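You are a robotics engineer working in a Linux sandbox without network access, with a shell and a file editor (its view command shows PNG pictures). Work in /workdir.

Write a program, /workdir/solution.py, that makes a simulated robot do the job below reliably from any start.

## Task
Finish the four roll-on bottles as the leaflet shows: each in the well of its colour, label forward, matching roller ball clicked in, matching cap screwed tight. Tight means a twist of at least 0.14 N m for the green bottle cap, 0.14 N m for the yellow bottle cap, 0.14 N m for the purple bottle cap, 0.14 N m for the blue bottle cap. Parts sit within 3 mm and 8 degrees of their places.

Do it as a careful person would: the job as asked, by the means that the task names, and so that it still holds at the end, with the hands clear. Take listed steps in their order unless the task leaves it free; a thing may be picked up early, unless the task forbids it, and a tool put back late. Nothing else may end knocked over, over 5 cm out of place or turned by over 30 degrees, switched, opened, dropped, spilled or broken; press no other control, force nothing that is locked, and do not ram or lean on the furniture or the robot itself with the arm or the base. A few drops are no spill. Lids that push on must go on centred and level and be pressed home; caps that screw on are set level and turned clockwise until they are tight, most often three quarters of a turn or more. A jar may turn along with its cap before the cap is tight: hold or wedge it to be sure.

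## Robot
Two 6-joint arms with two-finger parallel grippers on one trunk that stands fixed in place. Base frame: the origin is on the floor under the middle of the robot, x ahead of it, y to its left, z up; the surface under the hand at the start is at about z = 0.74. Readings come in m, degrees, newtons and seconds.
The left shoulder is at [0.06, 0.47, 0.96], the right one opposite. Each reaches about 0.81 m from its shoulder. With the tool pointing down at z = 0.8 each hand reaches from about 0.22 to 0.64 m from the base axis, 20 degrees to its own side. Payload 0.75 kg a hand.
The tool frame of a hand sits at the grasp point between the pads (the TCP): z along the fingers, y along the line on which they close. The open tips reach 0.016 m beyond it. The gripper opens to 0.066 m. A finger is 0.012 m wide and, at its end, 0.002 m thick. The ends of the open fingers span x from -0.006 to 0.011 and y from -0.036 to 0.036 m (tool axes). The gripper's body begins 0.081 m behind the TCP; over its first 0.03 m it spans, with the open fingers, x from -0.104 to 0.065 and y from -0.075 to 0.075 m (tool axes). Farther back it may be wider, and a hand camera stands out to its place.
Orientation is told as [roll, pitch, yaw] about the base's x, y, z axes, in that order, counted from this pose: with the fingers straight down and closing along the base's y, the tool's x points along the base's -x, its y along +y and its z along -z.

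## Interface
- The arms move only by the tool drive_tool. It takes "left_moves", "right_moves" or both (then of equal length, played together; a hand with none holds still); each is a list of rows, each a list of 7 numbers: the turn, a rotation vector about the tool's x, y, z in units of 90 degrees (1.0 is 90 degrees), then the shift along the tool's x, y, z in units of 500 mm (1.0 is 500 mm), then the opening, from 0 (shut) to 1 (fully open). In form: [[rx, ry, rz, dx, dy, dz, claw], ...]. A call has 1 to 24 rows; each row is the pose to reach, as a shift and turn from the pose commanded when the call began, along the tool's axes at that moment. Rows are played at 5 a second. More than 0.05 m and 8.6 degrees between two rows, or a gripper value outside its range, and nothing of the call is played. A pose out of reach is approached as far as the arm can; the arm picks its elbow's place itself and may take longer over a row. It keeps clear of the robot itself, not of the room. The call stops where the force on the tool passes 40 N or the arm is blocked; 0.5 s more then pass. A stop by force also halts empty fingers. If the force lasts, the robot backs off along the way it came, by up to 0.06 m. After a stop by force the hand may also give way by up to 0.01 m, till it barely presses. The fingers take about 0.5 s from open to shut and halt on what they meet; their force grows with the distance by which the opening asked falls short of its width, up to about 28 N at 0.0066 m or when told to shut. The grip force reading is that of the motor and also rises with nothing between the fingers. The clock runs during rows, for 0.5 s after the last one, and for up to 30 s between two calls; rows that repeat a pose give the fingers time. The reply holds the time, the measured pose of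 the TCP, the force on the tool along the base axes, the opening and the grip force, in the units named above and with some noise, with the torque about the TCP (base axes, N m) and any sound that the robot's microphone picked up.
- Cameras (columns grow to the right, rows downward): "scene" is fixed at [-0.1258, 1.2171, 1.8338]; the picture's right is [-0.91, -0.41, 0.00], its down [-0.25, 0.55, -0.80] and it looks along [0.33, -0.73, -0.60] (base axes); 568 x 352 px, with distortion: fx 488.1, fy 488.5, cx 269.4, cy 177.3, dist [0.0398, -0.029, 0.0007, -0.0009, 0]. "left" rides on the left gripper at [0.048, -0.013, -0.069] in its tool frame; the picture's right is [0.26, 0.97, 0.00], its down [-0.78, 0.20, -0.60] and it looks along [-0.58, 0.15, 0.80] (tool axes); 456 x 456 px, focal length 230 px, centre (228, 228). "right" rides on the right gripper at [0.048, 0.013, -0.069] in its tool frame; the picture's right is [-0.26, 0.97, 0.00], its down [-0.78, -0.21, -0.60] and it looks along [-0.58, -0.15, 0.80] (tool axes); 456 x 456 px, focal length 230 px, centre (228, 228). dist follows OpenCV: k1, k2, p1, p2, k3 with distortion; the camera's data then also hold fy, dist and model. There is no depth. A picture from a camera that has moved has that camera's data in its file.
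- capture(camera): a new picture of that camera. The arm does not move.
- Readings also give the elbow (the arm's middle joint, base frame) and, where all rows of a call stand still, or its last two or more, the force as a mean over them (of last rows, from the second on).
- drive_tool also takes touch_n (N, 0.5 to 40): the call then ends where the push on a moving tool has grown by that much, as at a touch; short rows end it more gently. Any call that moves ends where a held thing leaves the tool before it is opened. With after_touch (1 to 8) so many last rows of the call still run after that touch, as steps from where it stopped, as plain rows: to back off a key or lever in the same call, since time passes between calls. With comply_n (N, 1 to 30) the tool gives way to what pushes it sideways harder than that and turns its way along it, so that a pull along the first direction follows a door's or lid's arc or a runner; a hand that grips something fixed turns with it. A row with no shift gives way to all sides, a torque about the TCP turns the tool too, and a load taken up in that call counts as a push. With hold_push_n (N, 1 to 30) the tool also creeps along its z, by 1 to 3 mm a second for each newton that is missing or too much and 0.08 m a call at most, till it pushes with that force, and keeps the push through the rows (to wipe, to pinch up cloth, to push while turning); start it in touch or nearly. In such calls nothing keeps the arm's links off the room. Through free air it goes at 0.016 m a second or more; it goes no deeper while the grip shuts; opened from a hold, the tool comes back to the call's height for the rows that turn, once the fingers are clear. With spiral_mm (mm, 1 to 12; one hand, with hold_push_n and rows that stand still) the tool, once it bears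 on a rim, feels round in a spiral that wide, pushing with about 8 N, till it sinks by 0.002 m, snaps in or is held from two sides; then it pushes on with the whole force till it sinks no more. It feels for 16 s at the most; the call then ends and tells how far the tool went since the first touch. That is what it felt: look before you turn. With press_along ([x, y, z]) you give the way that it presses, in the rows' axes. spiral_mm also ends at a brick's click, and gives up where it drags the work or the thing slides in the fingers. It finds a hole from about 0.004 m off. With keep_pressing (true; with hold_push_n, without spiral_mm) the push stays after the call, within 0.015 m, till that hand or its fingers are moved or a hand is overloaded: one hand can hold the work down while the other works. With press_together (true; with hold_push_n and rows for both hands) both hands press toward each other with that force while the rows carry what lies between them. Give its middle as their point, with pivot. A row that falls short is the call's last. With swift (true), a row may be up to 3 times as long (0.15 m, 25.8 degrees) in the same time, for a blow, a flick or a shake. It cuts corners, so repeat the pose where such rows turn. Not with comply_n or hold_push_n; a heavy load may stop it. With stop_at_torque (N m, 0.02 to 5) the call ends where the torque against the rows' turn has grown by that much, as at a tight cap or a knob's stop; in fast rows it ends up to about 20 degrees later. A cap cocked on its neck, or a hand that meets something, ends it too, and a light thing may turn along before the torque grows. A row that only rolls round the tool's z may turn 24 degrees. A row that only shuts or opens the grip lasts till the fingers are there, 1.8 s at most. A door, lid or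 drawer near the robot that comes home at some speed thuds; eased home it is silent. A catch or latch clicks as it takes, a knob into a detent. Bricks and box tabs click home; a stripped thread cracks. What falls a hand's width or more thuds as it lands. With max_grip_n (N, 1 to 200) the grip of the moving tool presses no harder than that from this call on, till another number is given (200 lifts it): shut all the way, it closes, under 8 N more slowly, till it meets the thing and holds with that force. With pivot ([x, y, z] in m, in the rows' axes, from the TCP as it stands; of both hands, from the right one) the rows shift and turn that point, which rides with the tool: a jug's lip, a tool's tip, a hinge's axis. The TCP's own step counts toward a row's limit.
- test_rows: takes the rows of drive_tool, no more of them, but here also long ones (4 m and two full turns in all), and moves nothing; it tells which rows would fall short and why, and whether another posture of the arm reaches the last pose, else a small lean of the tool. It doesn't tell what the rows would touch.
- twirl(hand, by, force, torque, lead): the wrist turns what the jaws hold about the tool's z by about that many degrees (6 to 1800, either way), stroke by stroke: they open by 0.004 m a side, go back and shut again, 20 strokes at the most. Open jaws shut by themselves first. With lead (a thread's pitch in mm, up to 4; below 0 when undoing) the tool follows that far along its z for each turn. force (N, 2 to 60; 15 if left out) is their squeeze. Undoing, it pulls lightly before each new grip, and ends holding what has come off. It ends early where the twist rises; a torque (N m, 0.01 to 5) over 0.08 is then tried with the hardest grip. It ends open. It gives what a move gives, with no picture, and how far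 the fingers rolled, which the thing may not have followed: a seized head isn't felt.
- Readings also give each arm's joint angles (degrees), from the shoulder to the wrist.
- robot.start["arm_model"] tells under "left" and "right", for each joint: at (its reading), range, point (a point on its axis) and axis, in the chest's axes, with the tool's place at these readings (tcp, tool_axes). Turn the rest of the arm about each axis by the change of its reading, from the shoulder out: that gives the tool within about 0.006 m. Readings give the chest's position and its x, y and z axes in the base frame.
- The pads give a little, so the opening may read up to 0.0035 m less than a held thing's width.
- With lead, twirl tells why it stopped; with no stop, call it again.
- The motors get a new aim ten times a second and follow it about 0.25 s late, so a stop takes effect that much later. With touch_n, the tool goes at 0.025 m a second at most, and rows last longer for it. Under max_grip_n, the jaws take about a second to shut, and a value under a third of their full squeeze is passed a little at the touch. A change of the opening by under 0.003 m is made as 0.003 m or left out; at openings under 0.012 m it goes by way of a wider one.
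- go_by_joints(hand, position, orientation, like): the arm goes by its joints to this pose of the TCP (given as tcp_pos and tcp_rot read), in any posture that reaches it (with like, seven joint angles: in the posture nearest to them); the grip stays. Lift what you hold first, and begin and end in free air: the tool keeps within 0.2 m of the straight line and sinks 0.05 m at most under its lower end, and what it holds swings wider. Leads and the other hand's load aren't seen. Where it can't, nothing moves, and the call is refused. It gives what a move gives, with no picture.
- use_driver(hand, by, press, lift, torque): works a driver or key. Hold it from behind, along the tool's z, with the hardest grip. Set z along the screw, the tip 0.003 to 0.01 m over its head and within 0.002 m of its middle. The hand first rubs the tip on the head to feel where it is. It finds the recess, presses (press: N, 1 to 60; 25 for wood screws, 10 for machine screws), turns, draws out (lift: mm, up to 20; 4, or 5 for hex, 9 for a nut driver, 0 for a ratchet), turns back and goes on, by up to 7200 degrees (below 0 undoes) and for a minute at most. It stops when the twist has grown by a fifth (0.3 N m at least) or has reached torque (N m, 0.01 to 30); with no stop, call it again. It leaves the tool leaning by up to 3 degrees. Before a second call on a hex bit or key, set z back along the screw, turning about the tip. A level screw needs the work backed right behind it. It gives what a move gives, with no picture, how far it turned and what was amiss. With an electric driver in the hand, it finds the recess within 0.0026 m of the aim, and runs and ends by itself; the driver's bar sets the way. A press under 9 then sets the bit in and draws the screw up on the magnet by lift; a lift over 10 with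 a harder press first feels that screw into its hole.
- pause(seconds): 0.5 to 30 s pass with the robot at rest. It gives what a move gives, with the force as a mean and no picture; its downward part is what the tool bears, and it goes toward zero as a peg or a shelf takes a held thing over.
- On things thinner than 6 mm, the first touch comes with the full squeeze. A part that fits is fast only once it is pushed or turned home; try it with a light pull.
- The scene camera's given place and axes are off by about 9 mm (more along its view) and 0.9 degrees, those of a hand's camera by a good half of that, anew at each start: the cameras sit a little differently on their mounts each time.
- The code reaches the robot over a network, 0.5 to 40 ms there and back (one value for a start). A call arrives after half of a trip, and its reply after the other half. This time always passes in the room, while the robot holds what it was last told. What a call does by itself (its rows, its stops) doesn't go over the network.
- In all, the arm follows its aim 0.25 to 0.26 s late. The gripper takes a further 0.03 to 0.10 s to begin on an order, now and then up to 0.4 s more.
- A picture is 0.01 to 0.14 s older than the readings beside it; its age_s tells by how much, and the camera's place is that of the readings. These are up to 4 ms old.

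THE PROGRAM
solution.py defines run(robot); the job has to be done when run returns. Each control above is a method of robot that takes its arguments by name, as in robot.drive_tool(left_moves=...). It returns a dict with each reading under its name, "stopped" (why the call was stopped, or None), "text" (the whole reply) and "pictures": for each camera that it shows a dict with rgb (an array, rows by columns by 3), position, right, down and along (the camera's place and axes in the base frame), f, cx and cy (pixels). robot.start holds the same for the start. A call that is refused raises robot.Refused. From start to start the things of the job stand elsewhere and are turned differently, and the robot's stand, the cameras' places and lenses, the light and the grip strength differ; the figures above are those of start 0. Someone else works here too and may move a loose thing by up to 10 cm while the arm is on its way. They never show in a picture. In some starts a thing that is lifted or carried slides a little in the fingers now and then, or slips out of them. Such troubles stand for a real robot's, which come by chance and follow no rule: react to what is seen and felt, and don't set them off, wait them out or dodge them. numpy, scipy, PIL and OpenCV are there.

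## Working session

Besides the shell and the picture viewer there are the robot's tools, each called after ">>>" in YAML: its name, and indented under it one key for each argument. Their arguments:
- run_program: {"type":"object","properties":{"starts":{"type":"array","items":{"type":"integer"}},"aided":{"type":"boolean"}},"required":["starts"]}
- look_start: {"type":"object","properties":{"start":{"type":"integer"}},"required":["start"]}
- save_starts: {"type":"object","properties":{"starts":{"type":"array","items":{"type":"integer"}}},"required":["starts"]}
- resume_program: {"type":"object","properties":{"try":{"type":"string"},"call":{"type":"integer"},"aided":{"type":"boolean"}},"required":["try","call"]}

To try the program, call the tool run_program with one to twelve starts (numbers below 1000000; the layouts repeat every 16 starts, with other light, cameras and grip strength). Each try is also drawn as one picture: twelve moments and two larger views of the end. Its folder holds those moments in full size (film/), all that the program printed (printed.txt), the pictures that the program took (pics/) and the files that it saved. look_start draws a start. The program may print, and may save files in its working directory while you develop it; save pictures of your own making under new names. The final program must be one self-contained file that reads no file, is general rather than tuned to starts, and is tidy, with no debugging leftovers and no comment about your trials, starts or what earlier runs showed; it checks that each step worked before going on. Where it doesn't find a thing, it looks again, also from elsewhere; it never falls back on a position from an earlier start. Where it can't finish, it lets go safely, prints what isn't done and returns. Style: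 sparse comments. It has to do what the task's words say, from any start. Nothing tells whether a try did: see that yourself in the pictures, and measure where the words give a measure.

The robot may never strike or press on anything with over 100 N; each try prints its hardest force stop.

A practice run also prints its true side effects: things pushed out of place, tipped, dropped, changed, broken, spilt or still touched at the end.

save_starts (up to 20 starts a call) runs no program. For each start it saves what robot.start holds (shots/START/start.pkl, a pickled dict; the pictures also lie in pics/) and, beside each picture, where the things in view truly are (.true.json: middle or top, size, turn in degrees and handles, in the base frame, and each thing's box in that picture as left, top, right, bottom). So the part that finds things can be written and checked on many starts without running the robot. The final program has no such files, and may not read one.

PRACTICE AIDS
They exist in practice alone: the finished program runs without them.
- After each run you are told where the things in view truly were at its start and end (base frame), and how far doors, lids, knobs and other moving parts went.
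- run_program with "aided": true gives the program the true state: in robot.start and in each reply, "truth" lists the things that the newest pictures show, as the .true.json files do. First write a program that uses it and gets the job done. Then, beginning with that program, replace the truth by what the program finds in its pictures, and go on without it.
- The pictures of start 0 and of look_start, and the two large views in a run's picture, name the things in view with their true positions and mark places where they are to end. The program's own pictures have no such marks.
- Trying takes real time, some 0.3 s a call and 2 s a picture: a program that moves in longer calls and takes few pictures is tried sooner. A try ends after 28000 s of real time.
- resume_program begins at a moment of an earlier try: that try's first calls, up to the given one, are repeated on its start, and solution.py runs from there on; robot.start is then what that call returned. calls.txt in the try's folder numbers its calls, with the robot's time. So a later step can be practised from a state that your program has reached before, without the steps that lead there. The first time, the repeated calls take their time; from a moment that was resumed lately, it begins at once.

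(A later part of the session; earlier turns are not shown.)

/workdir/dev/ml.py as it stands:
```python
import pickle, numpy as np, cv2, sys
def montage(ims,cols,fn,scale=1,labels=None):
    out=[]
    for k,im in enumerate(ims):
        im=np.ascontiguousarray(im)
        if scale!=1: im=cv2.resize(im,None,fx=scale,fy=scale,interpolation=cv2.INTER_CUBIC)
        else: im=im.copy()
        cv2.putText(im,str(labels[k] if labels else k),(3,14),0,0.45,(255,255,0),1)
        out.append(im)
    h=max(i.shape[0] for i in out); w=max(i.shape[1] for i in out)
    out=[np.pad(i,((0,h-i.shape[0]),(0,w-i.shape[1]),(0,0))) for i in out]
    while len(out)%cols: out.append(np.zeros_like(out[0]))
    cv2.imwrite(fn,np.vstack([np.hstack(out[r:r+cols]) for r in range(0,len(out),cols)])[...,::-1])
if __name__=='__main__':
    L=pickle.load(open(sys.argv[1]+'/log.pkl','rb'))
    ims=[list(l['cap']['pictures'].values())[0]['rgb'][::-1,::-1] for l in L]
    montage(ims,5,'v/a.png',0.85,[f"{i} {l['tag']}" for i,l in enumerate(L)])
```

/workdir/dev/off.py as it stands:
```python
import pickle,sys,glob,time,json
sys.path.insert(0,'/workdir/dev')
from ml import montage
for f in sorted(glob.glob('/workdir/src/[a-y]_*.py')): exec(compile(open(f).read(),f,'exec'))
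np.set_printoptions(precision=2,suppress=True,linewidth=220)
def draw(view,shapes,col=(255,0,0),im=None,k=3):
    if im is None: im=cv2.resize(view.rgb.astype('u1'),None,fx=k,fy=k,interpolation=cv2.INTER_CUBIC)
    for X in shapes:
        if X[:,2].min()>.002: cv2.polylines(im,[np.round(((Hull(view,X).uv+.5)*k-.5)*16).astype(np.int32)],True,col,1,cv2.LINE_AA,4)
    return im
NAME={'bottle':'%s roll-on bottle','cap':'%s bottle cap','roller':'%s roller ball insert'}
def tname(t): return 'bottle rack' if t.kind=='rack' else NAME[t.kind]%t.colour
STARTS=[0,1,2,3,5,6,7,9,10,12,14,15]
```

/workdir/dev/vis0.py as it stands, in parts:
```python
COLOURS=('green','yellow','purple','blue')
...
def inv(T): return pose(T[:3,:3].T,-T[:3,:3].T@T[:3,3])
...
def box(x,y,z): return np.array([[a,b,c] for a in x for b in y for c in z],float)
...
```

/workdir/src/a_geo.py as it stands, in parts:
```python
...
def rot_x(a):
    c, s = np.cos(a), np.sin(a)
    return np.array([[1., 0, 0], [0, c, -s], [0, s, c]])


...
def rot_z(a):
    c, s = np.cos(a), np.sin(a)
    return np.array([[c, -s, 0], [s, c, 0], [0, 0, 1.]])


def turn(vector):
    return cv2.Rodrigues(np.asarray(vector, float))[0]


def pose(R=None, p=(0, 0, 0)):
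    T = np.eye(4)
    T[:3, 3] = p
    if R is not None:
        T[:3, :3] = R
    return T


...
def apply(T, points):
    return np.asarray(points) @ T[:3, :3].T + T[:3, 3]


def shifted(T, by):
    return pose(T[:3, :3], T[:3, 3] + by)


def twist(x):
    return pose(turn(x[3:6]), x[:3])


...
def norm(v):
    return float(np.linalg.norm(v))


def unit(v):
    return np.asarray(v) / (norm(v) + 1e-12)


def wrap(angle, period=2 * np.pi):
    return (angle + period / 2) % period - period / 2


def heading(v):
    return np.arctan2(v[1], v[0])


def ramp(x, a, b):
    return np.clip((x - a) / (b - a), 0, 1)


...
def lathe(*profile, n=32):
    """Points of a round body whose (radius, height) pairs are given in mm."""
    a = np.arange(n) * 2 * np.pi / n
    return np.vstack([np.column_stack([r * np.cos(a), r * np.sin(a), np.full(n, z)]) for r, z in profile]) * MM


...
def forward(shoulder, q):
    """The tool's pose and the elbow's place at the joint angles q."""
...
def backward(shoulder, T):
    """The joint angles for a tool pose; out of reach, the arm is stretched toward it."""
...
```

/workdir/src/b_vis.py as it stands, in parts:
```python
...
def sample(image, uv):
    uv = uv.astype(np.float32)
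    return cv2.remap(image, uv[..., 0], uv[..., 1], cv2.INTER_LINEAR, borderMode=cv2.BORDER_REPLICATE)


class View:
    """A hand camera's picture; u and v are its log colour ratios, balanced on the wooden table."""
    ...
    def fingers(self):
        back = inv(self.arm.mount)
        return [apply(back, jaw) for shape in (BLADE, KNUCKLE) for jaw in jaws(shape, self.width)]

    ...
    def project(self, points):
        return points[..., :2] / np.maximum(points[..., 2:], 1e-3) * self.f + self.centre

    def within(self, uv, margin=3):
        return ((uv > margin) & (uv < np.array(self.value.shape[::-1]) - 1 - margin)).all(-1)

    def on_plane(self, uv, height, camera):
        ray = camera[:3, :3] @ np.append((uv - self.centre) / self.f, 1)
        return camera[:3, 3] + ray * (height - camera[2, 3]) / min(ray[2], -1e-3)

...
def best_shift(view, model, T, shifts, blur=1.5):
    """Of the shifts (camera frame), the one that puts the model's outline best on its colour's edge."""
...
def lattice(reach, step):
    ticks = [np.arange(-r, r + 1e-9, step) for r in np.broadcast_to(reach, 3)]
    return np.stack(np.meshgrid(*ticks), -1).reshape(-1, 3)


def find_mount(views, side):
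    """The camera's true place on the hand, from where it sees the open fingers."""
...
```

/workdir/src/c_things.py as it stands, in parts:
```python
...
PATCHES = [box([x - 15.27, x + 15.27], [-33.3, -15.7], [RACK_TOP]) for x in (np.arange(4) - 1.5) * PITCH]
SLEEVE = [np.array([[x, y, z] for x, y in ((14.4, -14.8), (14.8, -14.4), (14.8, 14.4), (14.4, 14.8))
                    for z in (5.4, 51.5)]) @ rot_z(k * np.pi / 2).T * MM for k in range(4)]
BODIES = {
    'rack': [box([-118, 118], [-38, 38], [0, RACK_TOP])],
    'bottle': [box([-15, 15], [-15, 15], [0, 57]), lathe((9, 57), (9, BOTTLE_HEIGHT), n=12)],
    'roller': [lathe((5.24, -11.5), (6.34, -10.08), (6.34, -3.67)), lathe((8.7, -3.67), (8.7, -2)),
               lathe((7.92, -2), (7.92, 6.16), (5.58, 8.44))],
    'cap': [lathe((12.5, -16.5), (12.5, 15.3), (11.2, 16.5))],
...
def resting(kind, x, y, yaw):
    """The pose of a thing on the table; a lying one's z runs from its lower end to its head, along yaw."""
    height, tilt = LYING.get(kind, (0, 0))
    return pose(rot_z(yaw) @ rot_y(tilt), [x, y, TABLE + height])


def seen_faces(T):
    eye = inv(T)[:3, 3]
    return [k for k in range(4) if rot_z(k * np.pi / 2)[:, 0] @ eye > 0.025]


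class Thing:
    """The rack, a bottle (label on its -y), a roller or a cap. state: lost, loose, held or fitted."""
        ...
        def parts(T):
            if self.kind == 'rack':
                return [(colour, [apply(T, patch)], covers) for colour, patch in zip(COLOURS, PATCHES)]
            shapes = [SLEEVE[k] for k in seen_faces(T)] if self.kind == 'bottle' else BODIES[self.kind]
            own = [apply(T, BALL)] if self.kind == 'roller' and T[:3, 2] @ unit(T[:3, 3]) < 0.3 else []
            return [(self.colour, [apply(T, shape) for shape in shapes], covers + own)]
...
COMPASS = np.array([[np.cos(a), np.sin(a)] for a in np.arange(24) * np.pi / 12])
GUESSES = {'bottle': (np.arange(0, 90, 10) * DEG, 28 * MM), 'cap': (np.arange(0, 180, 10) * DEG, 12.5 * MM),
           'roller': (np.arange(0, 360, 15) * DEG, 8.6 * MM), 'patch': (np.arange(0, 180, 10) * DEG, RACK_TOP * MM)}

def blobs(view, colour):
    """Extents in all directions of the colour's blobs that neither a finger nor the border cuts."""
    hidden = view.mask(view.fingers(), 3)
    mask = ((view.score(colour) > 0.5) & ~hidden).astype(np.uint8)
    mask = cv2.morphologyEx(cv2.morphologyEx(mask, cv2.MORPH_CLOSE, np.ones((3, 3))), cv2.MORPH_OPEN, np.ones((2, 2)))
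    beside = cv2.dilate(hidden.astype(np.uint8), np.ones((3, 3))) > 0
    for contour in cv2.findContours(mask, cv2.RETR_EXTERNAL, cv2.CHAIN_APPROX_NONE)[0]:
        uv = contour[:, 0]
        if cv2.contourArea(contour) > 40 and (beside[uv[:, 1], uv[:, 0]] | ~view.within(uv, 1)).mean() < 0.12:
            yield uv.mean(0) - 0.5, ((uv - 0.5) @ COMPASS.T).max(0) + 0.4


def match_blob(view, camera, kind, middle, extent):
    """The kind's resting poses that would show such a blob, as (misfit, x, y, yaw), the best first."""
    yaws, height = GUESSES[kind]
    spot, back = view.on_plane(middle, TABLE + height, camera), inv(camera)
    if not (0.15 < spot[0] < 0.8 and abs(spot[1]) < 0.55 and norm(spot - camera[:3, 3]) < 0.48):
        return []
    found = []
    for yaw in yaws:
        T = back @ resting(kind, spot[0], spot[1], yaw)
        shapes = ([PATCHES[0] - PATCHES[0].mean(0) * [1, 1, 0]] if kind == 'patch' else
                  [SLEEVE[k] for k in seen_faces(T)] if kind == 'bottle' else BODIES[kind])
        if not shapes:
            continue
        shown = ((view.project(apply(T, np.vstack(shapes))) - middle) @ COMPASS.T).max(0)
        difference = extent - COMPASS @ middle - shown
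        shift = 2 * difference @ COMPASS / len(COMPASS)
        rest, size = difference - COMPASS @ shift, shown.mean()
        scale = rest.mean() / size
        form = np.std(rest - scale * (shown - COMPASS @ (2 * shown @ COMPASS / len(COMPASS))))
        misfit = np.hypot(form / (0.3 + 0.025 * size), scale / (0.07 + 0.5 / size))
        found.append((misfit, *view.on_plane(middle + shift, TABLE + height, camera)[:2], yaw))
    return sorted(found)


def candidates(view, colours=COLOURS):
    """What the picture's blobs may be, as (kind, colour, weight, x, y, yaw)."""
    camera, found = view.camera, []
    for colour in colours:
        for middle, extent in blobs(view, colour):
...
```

View /workdir/v/a.png

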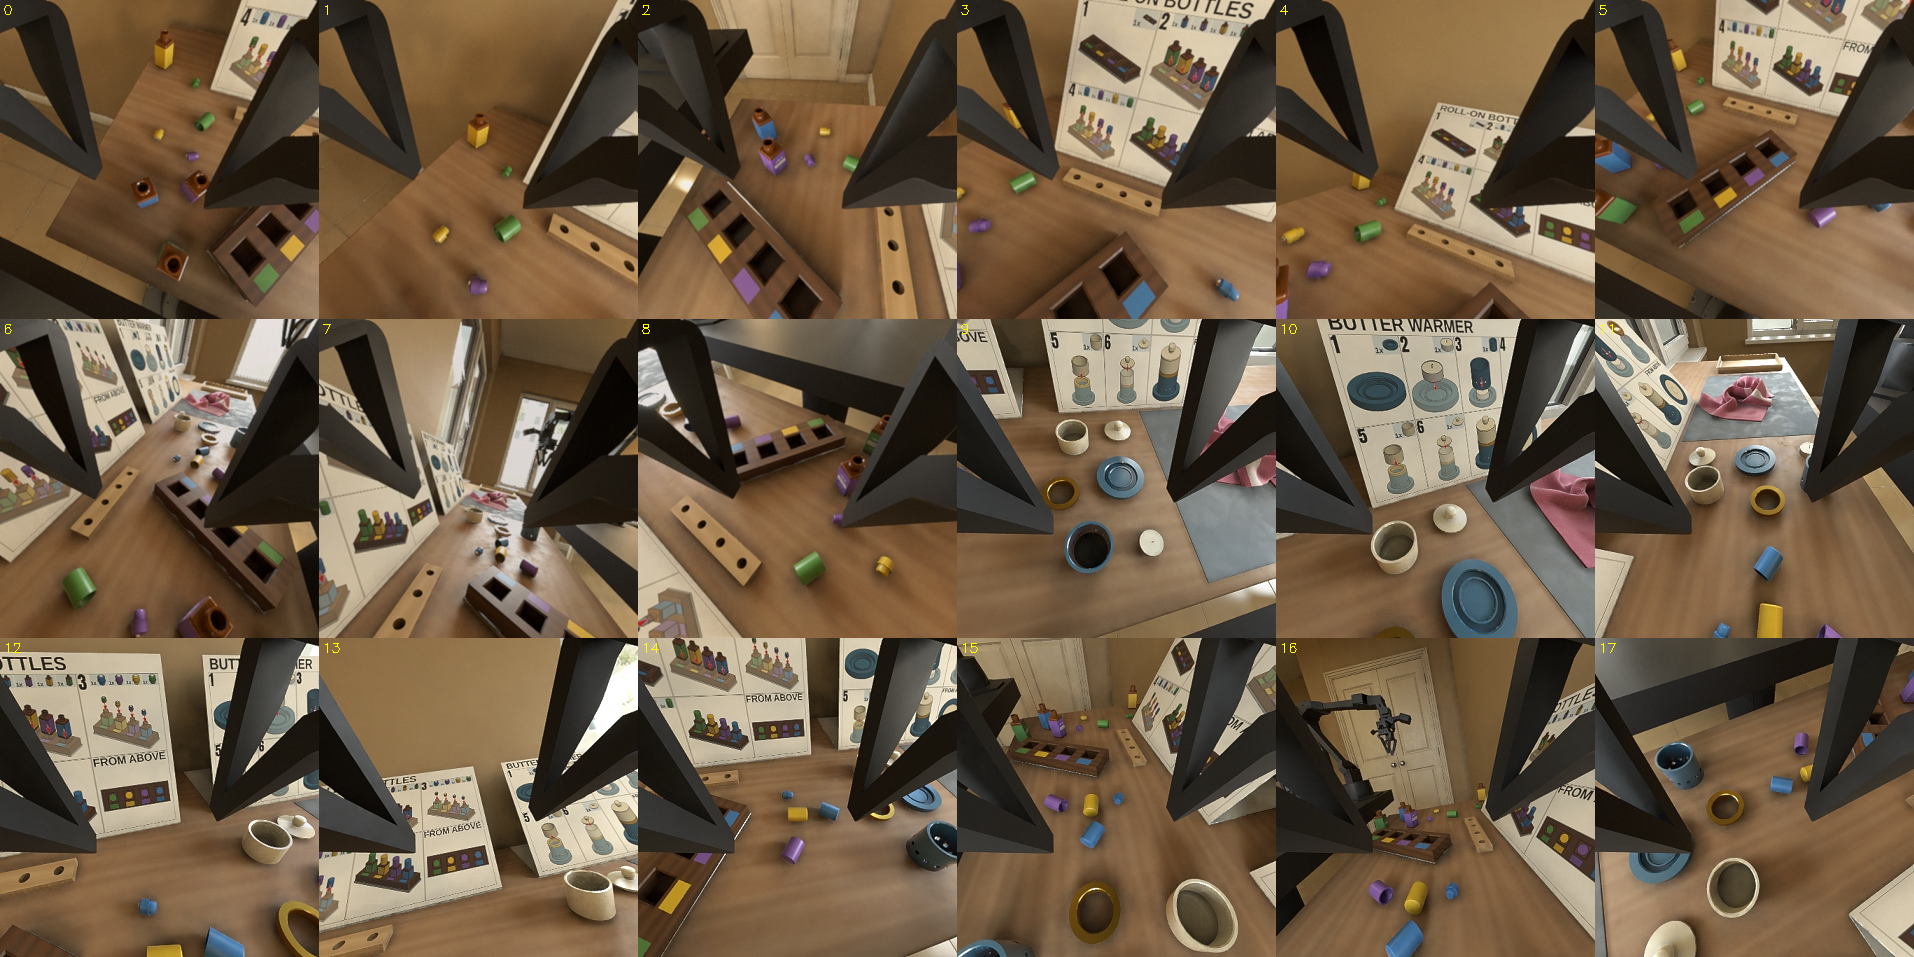

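```bash
cd /workdir; python3 - <<'E'
s=open('src/c_things.py').read()
i=s.index('def blobs(')
s=s[:i]+'''def blobs(view, colour):
    """The colour's blobs as (middle, extent in each direction, whether that extent is in sight)."""
    hidden = view.mask(view.fingers(), 3)
    mask = ((view.score(colour) > 0.5) & ~hidden).astype(np.uint8)
    mask = cv2.morphologyEx(mask, cv2.MORPH_CLOSE, np.ones((3, 3)))
    beside = cv2.dilate(hidden.astype(np.uint8), np.ones((5, 5))) > 0
    for contour in cv2.findContours(mask, cv2.RETR_EXTERNAL, cv2.CHAIN_APPROX_NONE)[0]:
        if cv2.contourArea(contour) > 45:
            uv = contour[:, 0]
            cut = beside[uv[:, 1], uv[:, 0]] | ~view.within(uv, 1)
            reach = (uv - uv.mean(0)) @ COMPASS.T
            whole = ~((reach > reach.max(0) - 0.7) & cut[:, None]).any(0)
            if whole.mean() > 0.6:
                yield uv.mean(0), reach.max(0) + 0.4, whole


def match_blob(view, camera, kind, middle, extent, whole):
    """The kind's resting pose that best explains a blob, as (misfit, x, y, yaw)."""
    yaws, height = GUESSES[kind]
    spot, back = view.on_plane(middle, TABLE + height, camera), inv(camera)
    best = (np.inf, 0, 0, 0)
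    if not (0.15 < spot[0] < 0.8 and abs(spot[1]) < 0.55 and norm(spot - camera[:3, 3]) < 0.5):
        return best
    for yaw in yaws:
        T = back @ resting(kind, spot[0], spot[1], yaw)
        shapes = ([PATCHES[0] - PATCHES[0].mean(0) * [1, 1, 0]] if kind == 'patch' else
                  [SLEEVE[k] for k in seen_faces(T)] if kind == 'bottle' else BODIES[kind])
        if shapes:
            shown = ((view.project(apply(T, np.vstack(shapes))) - middle) @ COMPASS.T).max(0)
            A, size = np.column_stack([COMPASS, shown])[whole], shown.mean()
            x = np.linalg.solve(A.T @ A, A.T @ (extent - shown)[whole])
            form = np.std(A @ x - (extent - shown)[whole])
            misfit = np.hypot(form / (0.3 + 0.025 * size), x[2] / (0.07 + 0.5 / size))
            if misfit < best[0]:
                best = (misfit, *view.on_plane(middle + x[:2], TABLE + height, camera)[:2], yaw)
    return best


class Hint:
    """What a blob in a picture may be."""

    def __init__(self, view, kind, colour, weight, x, y, yaw):
        self.view, self.kind, self.colour, self.weight = view, kind, colour, weight
        self.place, self.yaw = np.array([x, y]), yaw


def hints_in(view, colours=COLOURS):
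    camera, hints = view.camera, []
    for colour in colours:
        for middle, extent, whole in blobs(view, colour):
            matches = {kind: match_blob(view, camera, kind, middle, extent, whole) for kind in GUESSES}
            limit = min(3., min(match[0] for match in matches.values()) + 1)
            trust = min(1., extent.mean() / 12) * whole.mean() ** 2
            hints += [Hint(view, kind, colour, trust * np.exp(-misfit ** 2 / 4), *where)
                      for kind, (misfit, *where) in matches.items() if misfit < limit]
    return hints


def clusters(hints, radius):
    """Groups of hints at one place, the weightiest first."""
    groups = []
    while hints:
        near = [[b for b in hints if norm(a.place - b.place) < radius] for a in hints]
        groups.append(max(near, key=lambda group: sum(hint.weight for hint in group)))
        hints = [hint for hint in hints if hint not in groups[-1]]
    return groups


def rack_from(hints, radius):
    """The rack's pose on which most of the coloured patches agree, and those patches."""
    patches = [hint for hint in hints if hint.kind == 'patch']
    middles = np.array([PATCHES[COLOURS.index(hint.colour)].mean(0) for hint in patches])
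    best = (0, None, [])
    for (i, a), (j, b) in itertools.combinations(enumerate(patches), 2):
        gap = middles[j] - middles[i]
        if a.view is b.view and gap[0] and abs(norm(b.place - a.place) / norm(gap) - 1) < 0.12:
            yaw = heading(b.place - a.place) - heading(gap)
            T = resting('rack', *(a.place - (rot_z(yaw) @ middles[i])[:2]), yaw)
            near = [hint for hint, at in zip(patches, apply(T, middles)) if norm(hint.place - at[:2]) < radius]
            weight = sum(hint.weight for hint in near) * len({hint.colour for hint in near})
            if weight > best[0]:
                best = (weight, T, near)
    return best[1:]


def face_pixels(view, T, points):
    """Where points of a thing lie in the picture, or None if any is out of sight."""
    uv = view.project(apply(T, points))
    return uv if view.within(uv).all() else None


def label_clue(view, bottle, T, hidden):
    """For each face of the bottle, evidence for (above 0) or against its bearing the label."""
    clue, eye = np.zeros(4), inv(T)[:3, 3]
    grid = np.array([[14.8, y, z] for z in range(12, 47) for y in range(-11, 12)]) * MM
    score, level = view.score(bottle.colour), view.rgb.min(2)
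    for k in range(4):
        points = grid @ rot_z(k * np.pi / 2).T
        frontal = unit(eye - points.mean(0)) @ rot_z(k * np.pi / 2)[:, 0]
        uv = view.project(apply(T, points)).reshape(35, 23, 2)
        shown = (view.within(uv) & (sample(hidden, uv) < 0.5)).all(1)
        if frontal < 0.25 or not shown[10:25].all():
            continue
        rows = np.log(sample(level, uv).mean(1) + 8)
        plain = shown & (sample(score, uv).mean(1) > 0.7)
        if plain.sum() >= 6:
            band = np.convolve(rows, np.ones(5) / 5, 'same')[13:22].max() - np.percentile(rows[plain], 30)
            size = frontal * view.f * 8 * MM / norm(eye)
            clue[k] = ramp(size, 1.5, 5) * np.clip((band - 0.2) / 0.12, -1, 2)
    return clue


def opening_clue(view, cap, T, hidden):
    """Evidence that the cap is open at its -z end (above 0) or at the other."""
    eye = inv(T)[:3, 3]
    end = np.sign(eye[2])
    frontal = unit(eye - [0, 0, end * 0.0165])[2] * end
    if frontal < 0.25:
        return 0.
    radii = (2, 4, 6, 8, 9.3, 11.3)
    uv = view.project(apply(T, lathe(*[(r, end * 16.5) for r in radii], n=24))).reshape(6, 24, 2)
    if not (view.within(uv) & (sample(hidden, uv) < 0.5)).all():
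        return 0.
    level = np.log(sample(view.value, uv) + 8)
    hollow = np.median(level[5]) - np.percentile(level[:5], 15)
    size = frontal * view.f * 20 * MM / norm(eye)
    cap.debug = (hollow, size, end)
    return -end * ramp(size, 5, 14) * np.clip((hollow - 0.1) / 0.08, -1, 2)


'''
open('src/c_things.py','w').write(s)
E
cat > src/d_world.py <<'E'
# ---------------------------------------------------------------- the table and the arms' errors

ARM_ERRORS = np.concatenate([[2 * DEG] * 6, [5 * MM] * 3, [0.5 * DEG] * 3, [1.5 * MM] * 3, [0.6 * DEG] * 3])
VIEW_ERRORS = np.array([0.4 * MM] * 3 + [0.1 * DEG] * 3)
ON_TABLE = np.array([4 * MM, 4 * MM, 2 * MM, 1 * DEG, 1 * DEG, 15 * DEG])


class Sighting:
    """A thing's pose in one picture (camera frame), with the information that the picture gives on it."""

    def __init__(self, view, thing, T, information, pull):
        self.view, self.thing, self.T = view, thing, T
        values, vectors = np.linalg.eigh(information)
        keep = values > 1.
        self.root = np.sqrt(values[keep])[:, None] * vectors.T[keep]
        self.aim = vectors.T[keep] @ pull / np.sqrt(values[keep])


def bearing(hint, thing):
    """A hint as a sighting that tells only in which direction the thing lies."""
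    camera = hint.view.camera
    height = GUESSES[hint.kind][1]
    spot = np.append(hint.place, TABLE + height)
    own = PATCHES[COLOURS.index(hint.colour)].mean(0) if hint.kind == 'patch' else UP * height * (hint.kind == 'bottle')
    lever = thing.T[:3, :3] @ own
    ray = spot - camera[:3, 3]
    across = np.eye(3) - np.outer(unit(ray), unit(ray))
    J = across @ np.hstack([np.eye(3), np.cross(lever, np.eye(3))]) * hint.view.f / norm(ray) / 1.5
    return Sighting(hint.view, thing, inv(camera) @ pose(thing.T[:3, :3], spot - lever), J.T @ J * hint.weight, np.zeros(6))


def adjust(arms, sightings, rounds=6):
    """Finds the arms' errors and the things' places that agree best with all sightings."""
    things = list(dict.fromkeys(s.thing for s in sightings))
    views = list(dict.fromkeys(s.view for s in sightings))
    spreads = ([ARM_ERRORS] * len(arms) + [VIEW_ERRORS] * len(views) + [[0.1, 0.1, 1.]] * len(things))
    ends = np.cumsum([0] + [len(spread) for spread in spreads])
    slots = {key: np.arange(a, b) for key, a, b in zip(arms + views + things, ends, ends[1:])}
    prior = np.concatenate(spreads) ** -2.
    slack = {view: np.zeros(6) for view in views}
    for scale in np.geomspace(20, 3, rounds):
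        H, g, cameras = np.diag(prior), np.zeros(len(prior)), {}
        for arm in arms:
            g[slots[arm]] = -arm.errors * prior[slots[arm]]
        for view in views:
            g[slots[view]] = -slack[view] * prior[slots[view]]
            C = view.camera
            moved = [view.arm.tool_at(view.joints, 1e-5 * e) @ view.arm.mount for e in np.eye(len(ARM_ERRORS))]
            J = np.array([[*(M - C)[:3, 3], *(M[:3, :3] @ C[:3, :3].T)[[2, 0, 1], [1, 2, 0]]] for M in moved]).T / 1e-5
            cameras[view] = pose(turn(slack[view][3:]) @ C[:3, :3], C[:3, 3] + slack[view][:3]), np.hstack([J, np.eye(6)])
        for s in sightings:
            camera, J = cameras[s.view]
            seen = camera @ s.T
            spin = Rotation.from_matrix(s.thing.T[:3, :3] @ seen[:3, :3].T).as_rotvec()
            error = s.root @ np.concatenate([s.thing.place - seen[:3, 3], spin]) - s.aim
            lever = np.eye(6)
            lever[:3, 3:] = np.cross(seen[:3, 3] - camera[:3, 3], np.eye(3))
            A = s.root @ np.hstack([-lever @ J, np.eye(6)[:, [0, 1, 5]]])
            columns = np.concatenate([slots[s.view.arm], slots[s.view], slots[s.thing]])
            s.weight = 1 / (1 + error @ error / scale ** 2)
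            H[np.ix_(columns, columns)] += s.weight * A.T @ A
            g[columns] -= s.weight * A.T @ error
        step = np.linalg.solve(H, g)
        for arm in arms:
            arm.errors = arm.errors + step[slots[arm]]
        for view in views:
            slack[view] = slack[view] + step[slots[view]]
        for thing in things:
            x, y, yaw = step[slots[thing]]
            thing.T = pose(rot_z(yaw) @ thing.T[:3, :3], thing.place + [x, y, 0])


class World:
    def __init__(self, arms):
        self.arms = arms
        self.rack = Thing('rack')
        self.parts = {(kind, colour): Thing(kind, colour) for kind in ('bottle', 'roller', 'cap') for colour in COLOURS}

    def known(self):
        return [thing for thing in [self.rack, *self.parts.values()] if thing.state != 'lost']

    def covers(self, view, thing, T):
        """The fingers and the things that may hide the thing at T, in the camera frame."""
        back, shapes = inv(view.camera), view.fingers()
        middle = apply(back @ T, BODIES[thing.kind][0].mean(0))
        for other in self.known():
            if other.kind == thing.kind and other.colour == thing.colour:
                continue
            for shape in BODIES[other.kind]:
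                points = apply(back @ other.T, shape)
                if other.kind == 'rack':
                    eye, spot = inv(back @ other.T)[:3, 3], apply(inv(other.T), T[:3, 3])
                    nearer = ((np.sign(spot[:2]) * (eye - spot)[:2] < 0) | (abs(spot[:2]) < [0.118, 0.038])).all()
                else:
                    nearer = thing.kind == 'rack' or norm(points.mean(0)) < norm(middle)
                if nearer:
                    shapes.append(points)
        return shapes

    def fit(self, view, thing, T=None, spread=ON_TABLE, search=0.):
        """Fits the thing near the pose T (base frame) in one picture; None if it is out of view."""
        T = thing.T if T is None else T
        camera = view.camera
        guess = inv(camera) @ T
        middle = apply(guess, BODIES[thing.kind][0].mean(0))
        if middle[2] < 0.03 or not view.within(view.project(middle), -200 if thing.kind == 'rack' else -10):
            return None
        model, axes = thing.model(self.covers(view, thing, T)), camera[:3, :3].T
        start = best_shift(view, model, guess, lattice([search, search, 0], search / 6) @ axes.T) if search else None
        fit = Fit(view, model, guess, spread, axes, start)
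        fit.pose = camera @ fit.T
        return fit

    def sight(self, view, thing):
        fit = self.fit(view, thing)
        if fit and fit.good > 0.6 and fit.seen > 25:
            return Sighting(view, thing, fit.T, fit.information, fit.pull)

    def support(self, views, thing):
        """How well the pictures bear out the thing's pose, and the pose refined."""
        total, shifts = 0., []
        for view in views:
            if norm(view.camera[:3, 3] - thing.place) < 0.45:
                fit = self.fit(view, thing, spread=ON_TABLE * 0.6)
                if fit and fit.good > 0.5:
                    weight = min(fit.seen, 70) / 70 * ramp(fit.good, 0.5, 0.9)
                    moved = Thing(thing.kind, T=fit.pose)
                    shifts.append([weight, *(moved.place - thing.place)[:2], wrap(moved.yaw - thing.yaw)])
                    total += weight
        if not total:
            return 0., thing.T
        x, y, yaw = np.average(np.array(shifts)[:, 1:], 0, np.array(shifts)[:, 0])
        return total, resting(thing.kind, thing.place[0] + x, thing.place[1] + y, thing.yaw + yaw)

    def in_rack(self, place):
        return self.rack.T is not None and (abs(apply(inv(self.rack.T), [*place[:2], TABLE])[:2]) < [0.118, 0.038]).all()

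    def rough_calibration(self, views):
        hints = [hint for view in views for hint in hints_in(view)]
        self.rack.T, patches = rack_from(hints, 0.03)
        sightings = [bearing(hint, self.rack) for hint in patches]
        for kind, colour in self.parts:
            own = [h for h in hints if (h.kind, h.colour) == (kind, colour) and not self.in_rack(h.place)]
            for group in clusters(own, 0.025)[:1]:
                thing = Thing(kind, colour, resting(kind, *group[0].place, 0))
                sightings += [bearing(hint, thing) for hint in group]
        adjust(self.arms, sightings)

    def discover(self, views, things, enough=0.9):
        """Looks for the things in the pictures, with nothing assumed of their places."""
        colours = [c for c in COLOURS if any(thing.colour in (c, None) for thing in things)]
        hints = [hint for view in views for hint in hints_in(view, colours)]
        for thing in things:
            if thing.kind == 'rack':
                poses = [T for T in rack_from(hints, 0.008)[:1] if T is not None]
            else:
                rivals = [other.place[:2] for other in self.known() if other is not thing and other.kind != 'rack']
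                own = [h for h in hints if (h.kind, h.colour) == (thing.kind, thing.colour) and not self.in_rack(h.place)
                       and all(norm(h.place - rival) > 0.012 for rival in rivals)]
                poses = []
                for group in clusters(own, 0.01)[:3]:
                    place = np.average([hint.place for hint in group], 0, [hint.weight for hint in group])
                    yaws = [hint.yaw for hint in sorted(group, key=lambda hint: -hint.weight)[:3]]
                    yaws += [yaws[0] + np.pi] * (thing.kind == 'roller')
                    poses += [resting(thing.kind, *place, yaw) for yaw in yaws]
            trials = [self.support(views, Thing(thing.kind, thing.colour, T)) for T in poses]
            support, T = max(trials, key=lambda trial: trial[0], default=(0, None))
            thing.support = support
            if support > enough:
                thing.T, thing.state, thing.clues = T, 'loose', []

    def calibrate(self, views):
        for _ in range(2):
            sightings = [self.sight(view, thing) for view in views for thing in self.known()
                         if norm(view.camera[:3, 3] - thing.place) < 0.5]
            adjust(self.arms, [s for s in sightings if s])

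    def read_clues(self, view, thing, fit=None):
        """Notes what the picture tells of a bottle's label or a cap's open end, and turns the pose to suit."""
        fit = fit or self.fit(view, thing, spread=ON_TABLE * 0.5)
        if thing.kind not in ('bottle', 'cap') or not fit or fit.good < 0.5:
            return
        hidden = view.mask(self.covers(view, thing, thing.T), 2).astype(np.float32)
        if thing.kind == 'cap':
            clue = opening_clue(view, thing, fit.T, hidden)
            clue = np.array([clue, -clue]) / 2
        else:
            clue = np.roll(label_clue(view, thing, fit.T, hidden), 1)
        thing.clues.append(clue)
        k = int(np.argmax(sum(thing.clues)))
        thing.clues = [np.roll(c, -k) for c in thing.clues]
        thing.T = thing.T @ pose(rot_x(k * np.pi) if thing.kind == 'cap' else rot_z(k * np.pi / 2))


def certainty(thing):
    """By how much the thing's pose leads the best of its look-alikes."""
    if thing.kind not in ('bottle', 'cap'):
        return np.inf
    return sum(thing.clues)[0] - sum(thing.clues)[1:].max() if thing.clues else 0.


E
cat >> dev/off.py <<'E'
def told(p): return pose(Rotation.from_matrix(np.column_stack([p['right'],p['down'],p['along']])).as_matrix(),p['position'])
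class FakeArm:
    def __init__(s,side,start):
        s.side=side; s.shoulder=np.array([.06,.47*SIDES[side],.96]); s.mount=MOUNTS[side]; s.errors=np.zeros(18)
        rd=pose(Rotation.from_euler('xyz',start[side+'_tcp_rot'],degrees=True).as_matrix()@DOWN,start[side+'_tcp_pos']); s.told=inv(rd)@told(start['pictures'][side])
    def tool_at(s,q,extra=0):
        e=s.errors+extra
        return shifted(twist(e[6:12])@forward(np.zeros(3),q+e[:6])[0]@twist(e[12:]),s.shoulder)
    def view(a,p): return View(p,a,backward(a.shoulder,told(p)@inv(a.told)))
def survey(st):
    L=pickle.load(open(f'runs/007_start{st}/log.pkl','rb')); start=L.pop()['start']; TR={t['name']:t for l in L for t in l['cap']['truth']}
    arms=[FakeArm(s,start) for s in SIDES]; V=[]
    for a in arms:
        v=[a.view(l['cap']['pictures'][a.side]) for l in L if l['side']==a.side]; a.mount,g=find_mount(v,a.side); V+=v
    return World(arms),V,TR
E
cat > dev/t13.py <<'E'
exec(open('dev/off.py').read())
for st in [int(x) for x in sys.argv[1:]] or STARTS:
    W,V,TR=survey(st); t0=time.time()
    W.rough_calibration(V); t1=time.time()
    W.discover(V,[W.rack,*W.parts.values()]); t2=time.time(); W.calibrate(V); t3=time.time()
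    for t in W.known():
        for v in V: W.read_clues(v,t)
    K=W.known(); P=np.array([t.place[:2] for t in K]); Q=np.array([TR[tname(t)]['centre'][:2] for t in K]); c=P.mean(0); ok=np.linalg.norm(P-Q,axis=1)<.02
    A=np.zeros((len(K),2,3)); A[:,0,0]=A[:,1,1]=1; A[:,0,2]=-(P-c)[:,1]; A[:,1,2]=(P-c)[:,0]; x=np.linalg.lstsq(A[ok].reshape(-1,3),(Q-P)[ok].ravel(),rcond=None)[0]; E=(Q-P-A@x)*1e3
    print(st,'t %.1f %.1f %.1f %.1f'%(t1-t0,t2-t1,t3-t2,time.time()-t3),'gauge',x*[1e3,1e3,57.3],'rms %.2f'%np.sqrt((E[ok]**2).mean()),'lost',[(str(t),round(t.support,1)) for t in W.parts.values() if t.state=='lost'])
    print('   ',' '.join('%s%s:%.1f,%.1f,%d%s'%((t.colour or'r')[0],t.kind[0],t.support,np.linalg.norm(e),round(wrap(t.yaw/DEG+x[2]/DEG-TR[tname(t)]['yaw'],180 if t.kind=='cap' else 360)),',%.1f'%certainty(t) if t.kind in('cap','bottle') else '') for t,e in zip(K,E)))
    pickle.dump(([(a.errors,a.mount) for a in W.arms],[(t.T,t.state,t.clues) for t in [W.rack,*W.parts.values()]]),open(f'dev/w{st}.pkl','wb'))
E
python3 dev/t13.py
```

```text
0 t 1.5 5.7 5.1 3.0 gauge [-6.59 -6.11 -0.68] rms 0.41 lost []
    rr:11.7,0.2,0 gb:6.4,0.1,0,2.3 yb:7.4,0.4,0,2.2 pb:2.2,0.5,0,2.0 bb:9.0,0.6,0,7.4 gr:3.3,0.1,72 yr:3.6,1.2,2 pr:2.9,0.7,1 br:3.3,0.4,71 gc:8.0,1.0,0,1.4 yc:3.6,0.4,0,0.0 pc:3.0,0.3,1,0.6 bc:4.5,0.4,-1,3.5
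1 t 1.4 4.4 3.8 1.9 gauge [-0.97 -4.44 -0.63] rms 0.38 lost []
    rr:10.2,0.2,0 gb:5.9,0.2,0,1.9 yb:1.5,0.7,0,4.5 pb:5.8,0.5,0,1.0 bb:3.5,0.2,0,2.4 gr:4.5,0.2,-72 yr:4.2,0.3,0 pr:4.3,0.1,0 br:6.2,0.5,72 gc:4.9,0.4,0,2.4 yc:4.6,0.6,0,1.7 pc:2.1,0.1,0,0.0 bc:3.1,1.4,0,1.5
2 t 1.2 4.1 3.7 2.2 gauge [-1.    2.42  0.09] rms 0.47 lost []
    rr:11.7,0.2,0 gb:2.9,0.6,0,0.0 yb:2.6,0.5,-1,2.2 pb:7.1,0.7,0,0.6 bb:3.7,0.6,0,0.0 gr:1.8,1.5,68 yr:3.6,0.5,0 pr:3.2,0.5,2 br:2.0,0.4,-69 gc:6.1,0.7,0,0.0 yc:4.0,0.6,0,0.8 pc:6.5,0.3,1,1.9 bc:8.8,0.7,-1,0.9
3 t 1.1 3.3 3.0 1.9 gauge [-5.13 -3.02 -0.41] rms 0.33 lost []
    rr:10.9,0.2,0 gb:10.4,0.5,0,1.8 yb:6.4,0.5,0,0.9 pb:5.3,0.2,0,3.4 bb:3.2,0.2,-90,0.0 gr:5.1,0.4,-72 yr:2.1,0.3,0 pr:4.9,0.6,0 br:5.2,0.6,71 gc:6.0,0.6,0,1.1 yc:3.8,0.3,0,0.8 pc:6.3,0.8,1,0.4 bc:6.6,0.3,0,0.6
5 t 1.0 4.4 4.3 2.6 gauge [1.47 2.57 0.13] rms 0.35 lost [('blue roller', np.float64(0.8))]
    rr:12.5,0.5,1 gb:4.3,0.3,0,0.0 yb:8.7,0.3,0,0.0 pb:2.1,0.6,-92,0.0 bb:5.2,0.3,0,2.1 gr:2.6,0.2,71 yr:3.1,0.7,0 pr:1.9,0.3,-1 gc:5.9,0.5,0,0.6 yc:4.3,1.0,0,1.0 pc:6.3,0.4,1,0.1 bc:3.5,0.3,0,0.1
6 t 2.1 6.1 4.9 3.0 gauge [-4.81 -0.45 -0.31] rms 0.37 lost []
    rr:8.9,0.7,0 gb:6.4,0.2,0,4.2 yb:6.2,0.9,-90,0.0 pb:4.5,0.6,0,1.6 bb:5.2,0.6,0,0.0 gr:5.5,0.4,-72 yr:6.2,0.2,0 pr:4.7,0.6,0 br:2.4,0.6,71 gc:5.9,0.4,0,0.2 yc:7.0,0.3,1,2.6 pc:5.4,0.2,0,0.8 bc:6.4,0.4,0,2.5
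7 t 1.8 4.7 4.0 3.6 gauge [-2.03  1.46 -0.22] rms 0.31 lost []
    rr:11.6,0.1,0 gb:8.8,0.5,-1,7.9 yb:6.1,0.6,-1,3.4 pb:6.1,0.3,0,4.9 bb:6.4,0.1,0,1.3 gr:3.9,0.4,0 yr:3.5,0.2,0 pr:3.8,0.3,0 br:3.5,0.2,71 gc:4.2,0.5,-1,3.5 yc:3.0,0.2,-1,0.2 pc:5.1,0.3,0,2.1 bc:7.7,1.0,1,2.6
9 t 1.6 5.1 4.3 2.7 gauge [ 2.23 -2.35 -0.53] rms 0.31 lost []
    rr:9.1,0.2,0 gb:3.0,0.5,0,0.7 yb:4.9,0.4,-1,0.4 pb:5.5,0.3,0,2.9 bb:4.9,0.7,0,5.2 gr:5.9,0.6,72 yr:2.5,0.2,0 pr:3.2,0.3,-1 br:5.4,0.3,-72 gc:5.4,0.2,1,0.4 yc:5.3,0.7,0,0.4 pc:6.8,0.3,1,2.2 bc:5.5,0.6,-1,1.5
10 t 1.6 4.5 4.2 2.6 gauge [-0.86 -1.7  -0.2 ] rms 0.49 lost []
    rr:12.3,0.1,0 gb:4.7,0.5,0,3.1 yb:5.6,0.6,1,0.4 pb:2.7,0.5,-91,0.0 bb:1.8,0.6,0,4.0 gr:2.2,1.0,73 yr:2.9,0.9,1 pr:3.5,0.5,0 br:2.0,0.6,71 gc:5.2,1.0,-1,0.3 yc:5.5,0.2,0,0.0 pc:9.6,0.5,0,2.7 bc:6.8,1.2,0,0.8
12 t 1.1 4.0 2.9 1.8 gauge [0.3  5.33 0.61] rms 0.34 lost []
    rr:13.3,0.6,0 gb:8.2,0.5,0,0.3 yb:2.7,0.3,1,2.1 pb:6.8,0.4,-1,1.6 bb:4.0,0.4,0,0.1 gr:3.0,0.3,-72 yr:5.0,0.3,0 pr:5.0,0.2,-1 br:2.3,0.4,-71 gc:5.9,0.7,0,2.3 yc:7.2,0.5,0,1.2 pc:6.9,0.6,0,1.3 bc:5.0,0.6,0,1.4
14 t 1.5 3.0 2.0 1.2 gauge [-0.32  6.92  0.4 ] rms 0.30 lost [('green bottle', np.float64(0.8))]
    rr:8.5,0.3,0 yb:1.0,0.4,-89,0.0 pb:3.6,0.4,0,2.1 bb:2.8,0.2,-89,0.0 gr:1.0,0.5,-71 yr:3.0,0.4,0 pr:4.6,0.2,1 br:4.5,0.4,72 gc:7.1,0.8,0,0.9 yc:5.6,0.4,0,1.9 pc:4.9,0.5,0,3.0 bc:5.6,0.3,0,0.0
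15 t 1.1 3.4 2.7 1.8 gauge [-1.8   1.79  0.06] rms 0.30 lost []
    rr:9.8,0.2,0 gb:4.5,0.6,-90,0.0 yb:8.8,0.1,0,0.4 pb:3.8,0.3,0,0.3 bb:4.4,0.7,0,5.2 gr:2.8,0.1,-70 yr:4.2,0.2,0 pr:6.4,0.5,0 br:6.3,0.4,-71 gc:9.0,0.4,0,4.0 yc:7.7,0.5,-1,2.8 pc:4.7,0.6,0,1.6 bc:6.0,0.1,0,1.1
```

```bash
cd /workdir; cat >> dev/off.py <<'E'
def loaded(st):
    W,V,TR=survey(st); a,t=pickle.load(open(f'dev/w{st}.pkl','rb'))
    for arm,(e,m) in zip(W.arms,a): arm.errors,arm.mount=e,m
    for th,x in zip([W.rack,*W.parts.values()],t): th.T,th.state,th.clues=x
    return W,V,TR
E
cat > dev/t14.py <<'E'
exec(open('dev/off.py').read())
F=[]; C=[]
for st in STARTS:
    W,V,TR=loaded(st)
    for t in W.known():
        if t.kind not in('bottle','cap'): continue
        if t.kind=='bottle': t.T=t.T@pose(rot_z(round(wrap(np.radians(TR[tname(t)]['yaw'])-t.yaw)/(np.pi/2))*np.pi/2))
        for v in V:
            fit=W.fit(v,t,spread=ON_TABLE*.5)
            if not fit or fit.good<.5: continue
            hidden=v.mask(W.covers(v,t,t.T),2).astype('f4'); eye=inv(fit.T)[:3,3]
            if t.kind=='bottle':
                cl=label_clue(v,t,fit.T,hidden)
                for k in range(4):
                    fr=unit(eye-[0,0,.03]-rot_z(k*np.pi/2)[:,0]*.015)@rot_z(k*np.pi/2)[:,0]
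                    if fr>.25:
                        g=np.array([[14.8,y,z] for z in np.arange(56,0,-.5) for y in np.arange(-16,16,.5)])*MM@rot_z(k*np.pi/2).T
                        F.append((k==3,cl[k],fr*v.f*.008/norm(eye),sample(v.rgb,v.project(apply(fit.T,g)).reshape(112,64,2)).astype('u1')))
            else:
                t.debug=None; cl=opening_clue(v,t,fit.T,hidden)
                if t.debug:
                    g=np.array([[x,y,t.debug[2]*16.5] for x in np.arange(-16,16,.5) for y in np.arange(-16,16,.5)])*MM
                    C.append((*t.debug,sample(v.rgb,v.project(apply(fit.T,g)).reshape(64,64,2)).astype('u1')))
rng=np.random.default_rng(0)
P=[f for f in F if f[0]]; N=[f for f in F if not f[0]]; print(len(P),len(N),len(C))
print(np.sort([f[1] for f in P])[::3]); print(np.sort([f[1] for f in N])[::-1][:20])
P.sort(key=lambda f:f[1]); N.sort(key=lambda f:-f[1]); S=P[::max(1,len(P)//52)][:52]+N[:13]+N[-13:]
montage([f[3] for f in S],26,'v/a.png',1,['%.1f %d'%(f[1],f[2]) for f in S])
C.sort(key=lambda c:c[0]); S=C[::max(1,len(C)//130)]
montage([c[3] for c in S],26,'v/b.png',1,['%.2f %d'%(c[0],c[1]) for c in S])
a=cv2.imread('v/a.png'); b=cv2.imread('v/b.png'); cv2.imwrite('v/a.png',np.vstack([a,b]))
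E
python3 dev/t14.py
```

```text
134 411 206
[0.   0.   0.   0.   0.   0.   0.   0.   0.   0.   0.06 0.14 0.21 0.25 0.27 0.39 0.4  0.44 0.48 0.5  0.54 0.55 0.57 0.63 0.64 0.71 0.74 0.79 0.81 0.84 0.85 0.86 0.9  0.94 0.97 1.03 1.06 1.09 1.11 1.16 1.21 1.26 1.38
 1.63 1.74]
[ 0.01  0.01 -0.    0.    0.   -0.    0.    0.    0.   -0.   -0.    0.    0.   -0.   -0.    0.    0.    0.    0.   -0.  ]
```

View /workdir/v/a.png

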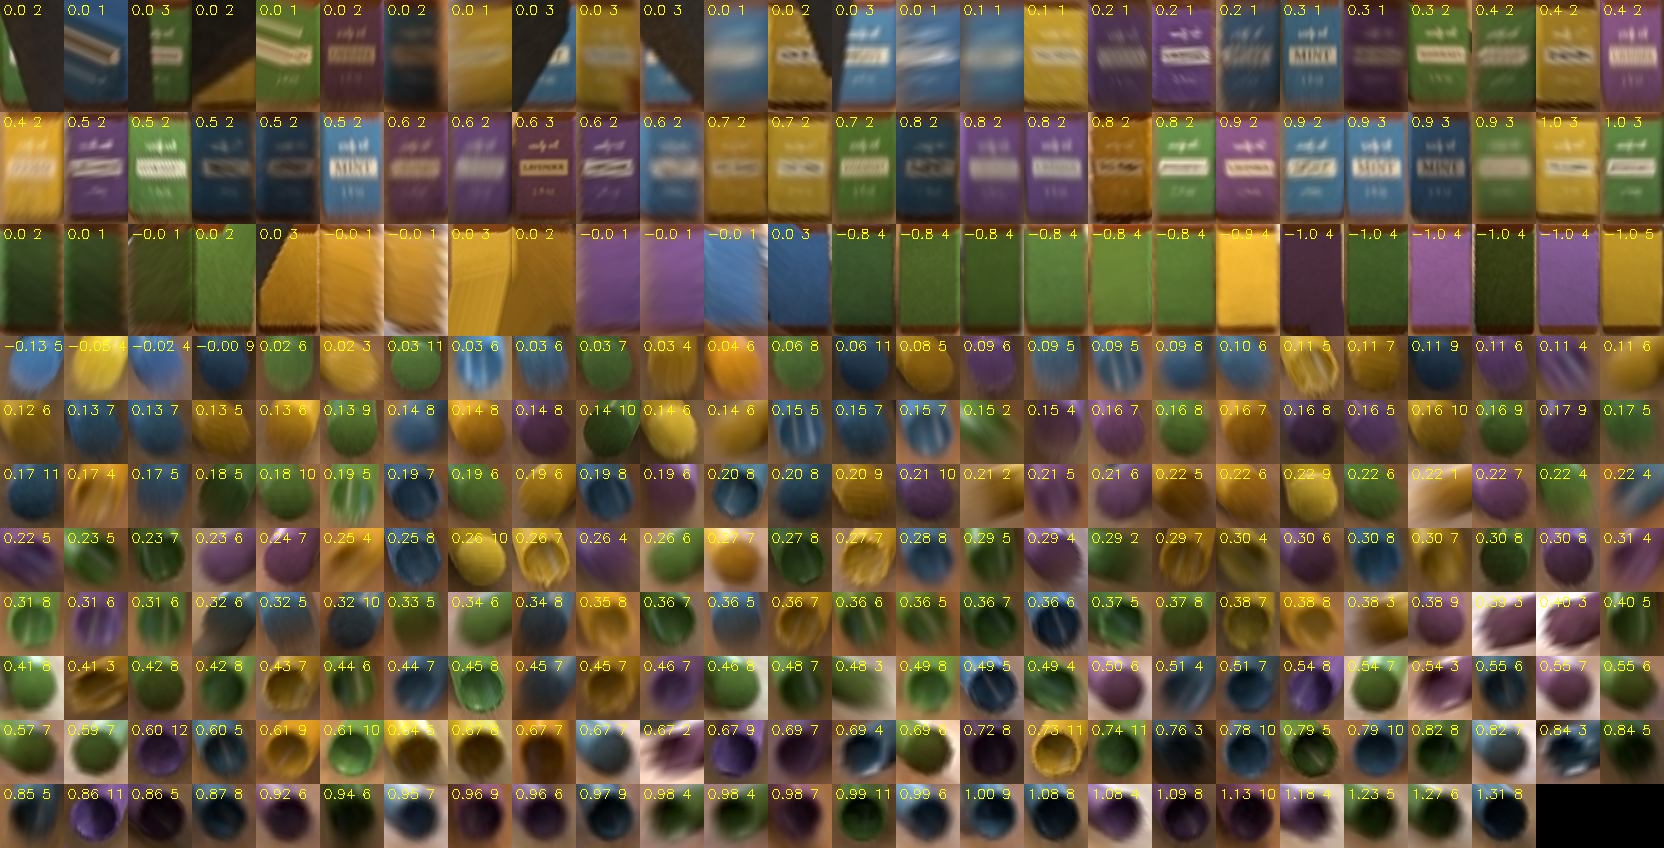

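```bash
cd /workdir; cat dev/e3.py; cat > dev/t15.py <<'E'
exec(open('dev/off.py').read())
W,V,TR=loaded(14); ims=[]
for k in(0,8,17,6):
    v=V[k]; B=inv(v.camera); im=draw(v,[],k=1)
    for x,z,c in((.17,.83,(255,0,0)),(.15,.83,(0,255,0)),(.17,.80,(0,255,255)),(.15,.80,(255,255,0))):
        P=apply(B,[[x,y,z] for y in np.arange(-.6,.6,.01)]); P=P[P[:,2]>.02]
        for u in v.project(P): cv2.circle(im,tuple(int(a) for a in np.clip(u,-99,999)),1,c,-1)
    ims.append(im[::-1,::-1])
L=pickle.load(open('runs/006_start17/log.pkl','rb'))
for l in L[:8]:
    s=l['side']; o='left' if s=='right' else 'right'; p=list(l['cap']['pictures'].values())[0]; v=View(p); r=l['r']
    T=inv(told(p))@pose(Rotation.from_euler('xyz',r[o+'_tcp_rot'],degrees=True).as_matrix()@DOWN,r[o+'_tcp_pos'])
    im=draw(v,[apply(T,b) for b in(box([-104,65],[-75,75],[-111,-81]),box([-35,35],[-35,35],[-230,-111]))],k=1); ims.append(im[::-1,::-1])
montage(ims,4,'v/a.png')
E
python3 dev/t15.py
```

```text
def run(robot):
    A={s:Arm(robot,s) for s in SG}
    for s in SG:
        a=A[s]; a.jump([.33,-.3*SG[s],.95],rpy2R([0,0,0]))
        for g in (1,.8,.6,.45,.3,.15,0,.3,.6,1):
            a.move(g=g,hold=2); a.look('g%.2f'%g); print(s,g,a.r[s+'_gripper_width'],a.r[s+'_grasp_force'])
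    for s,o in (('left','right'),('right','left')):
        a=A[s]; b=A[o]; k=-SG[s]
        a.jump([.36,.02*k,.95],rpy2R([0,0,0]))
        b.move([.33,-.2*k,1.0],rpy2R([0,0,90*k])@Ry(np.radians(-50))); b.look('other')
        a.move(g=0.3); a.move(R=rpy2R([0,0,-90*k])); b.look('other'); a.move(R=rpy2R([0,0,0]),g=1)
        b.move([.33,-.3*k,.95],rpy2R([0,0,0])); a.move([.33,.3*k,.95])
    savelog()
```

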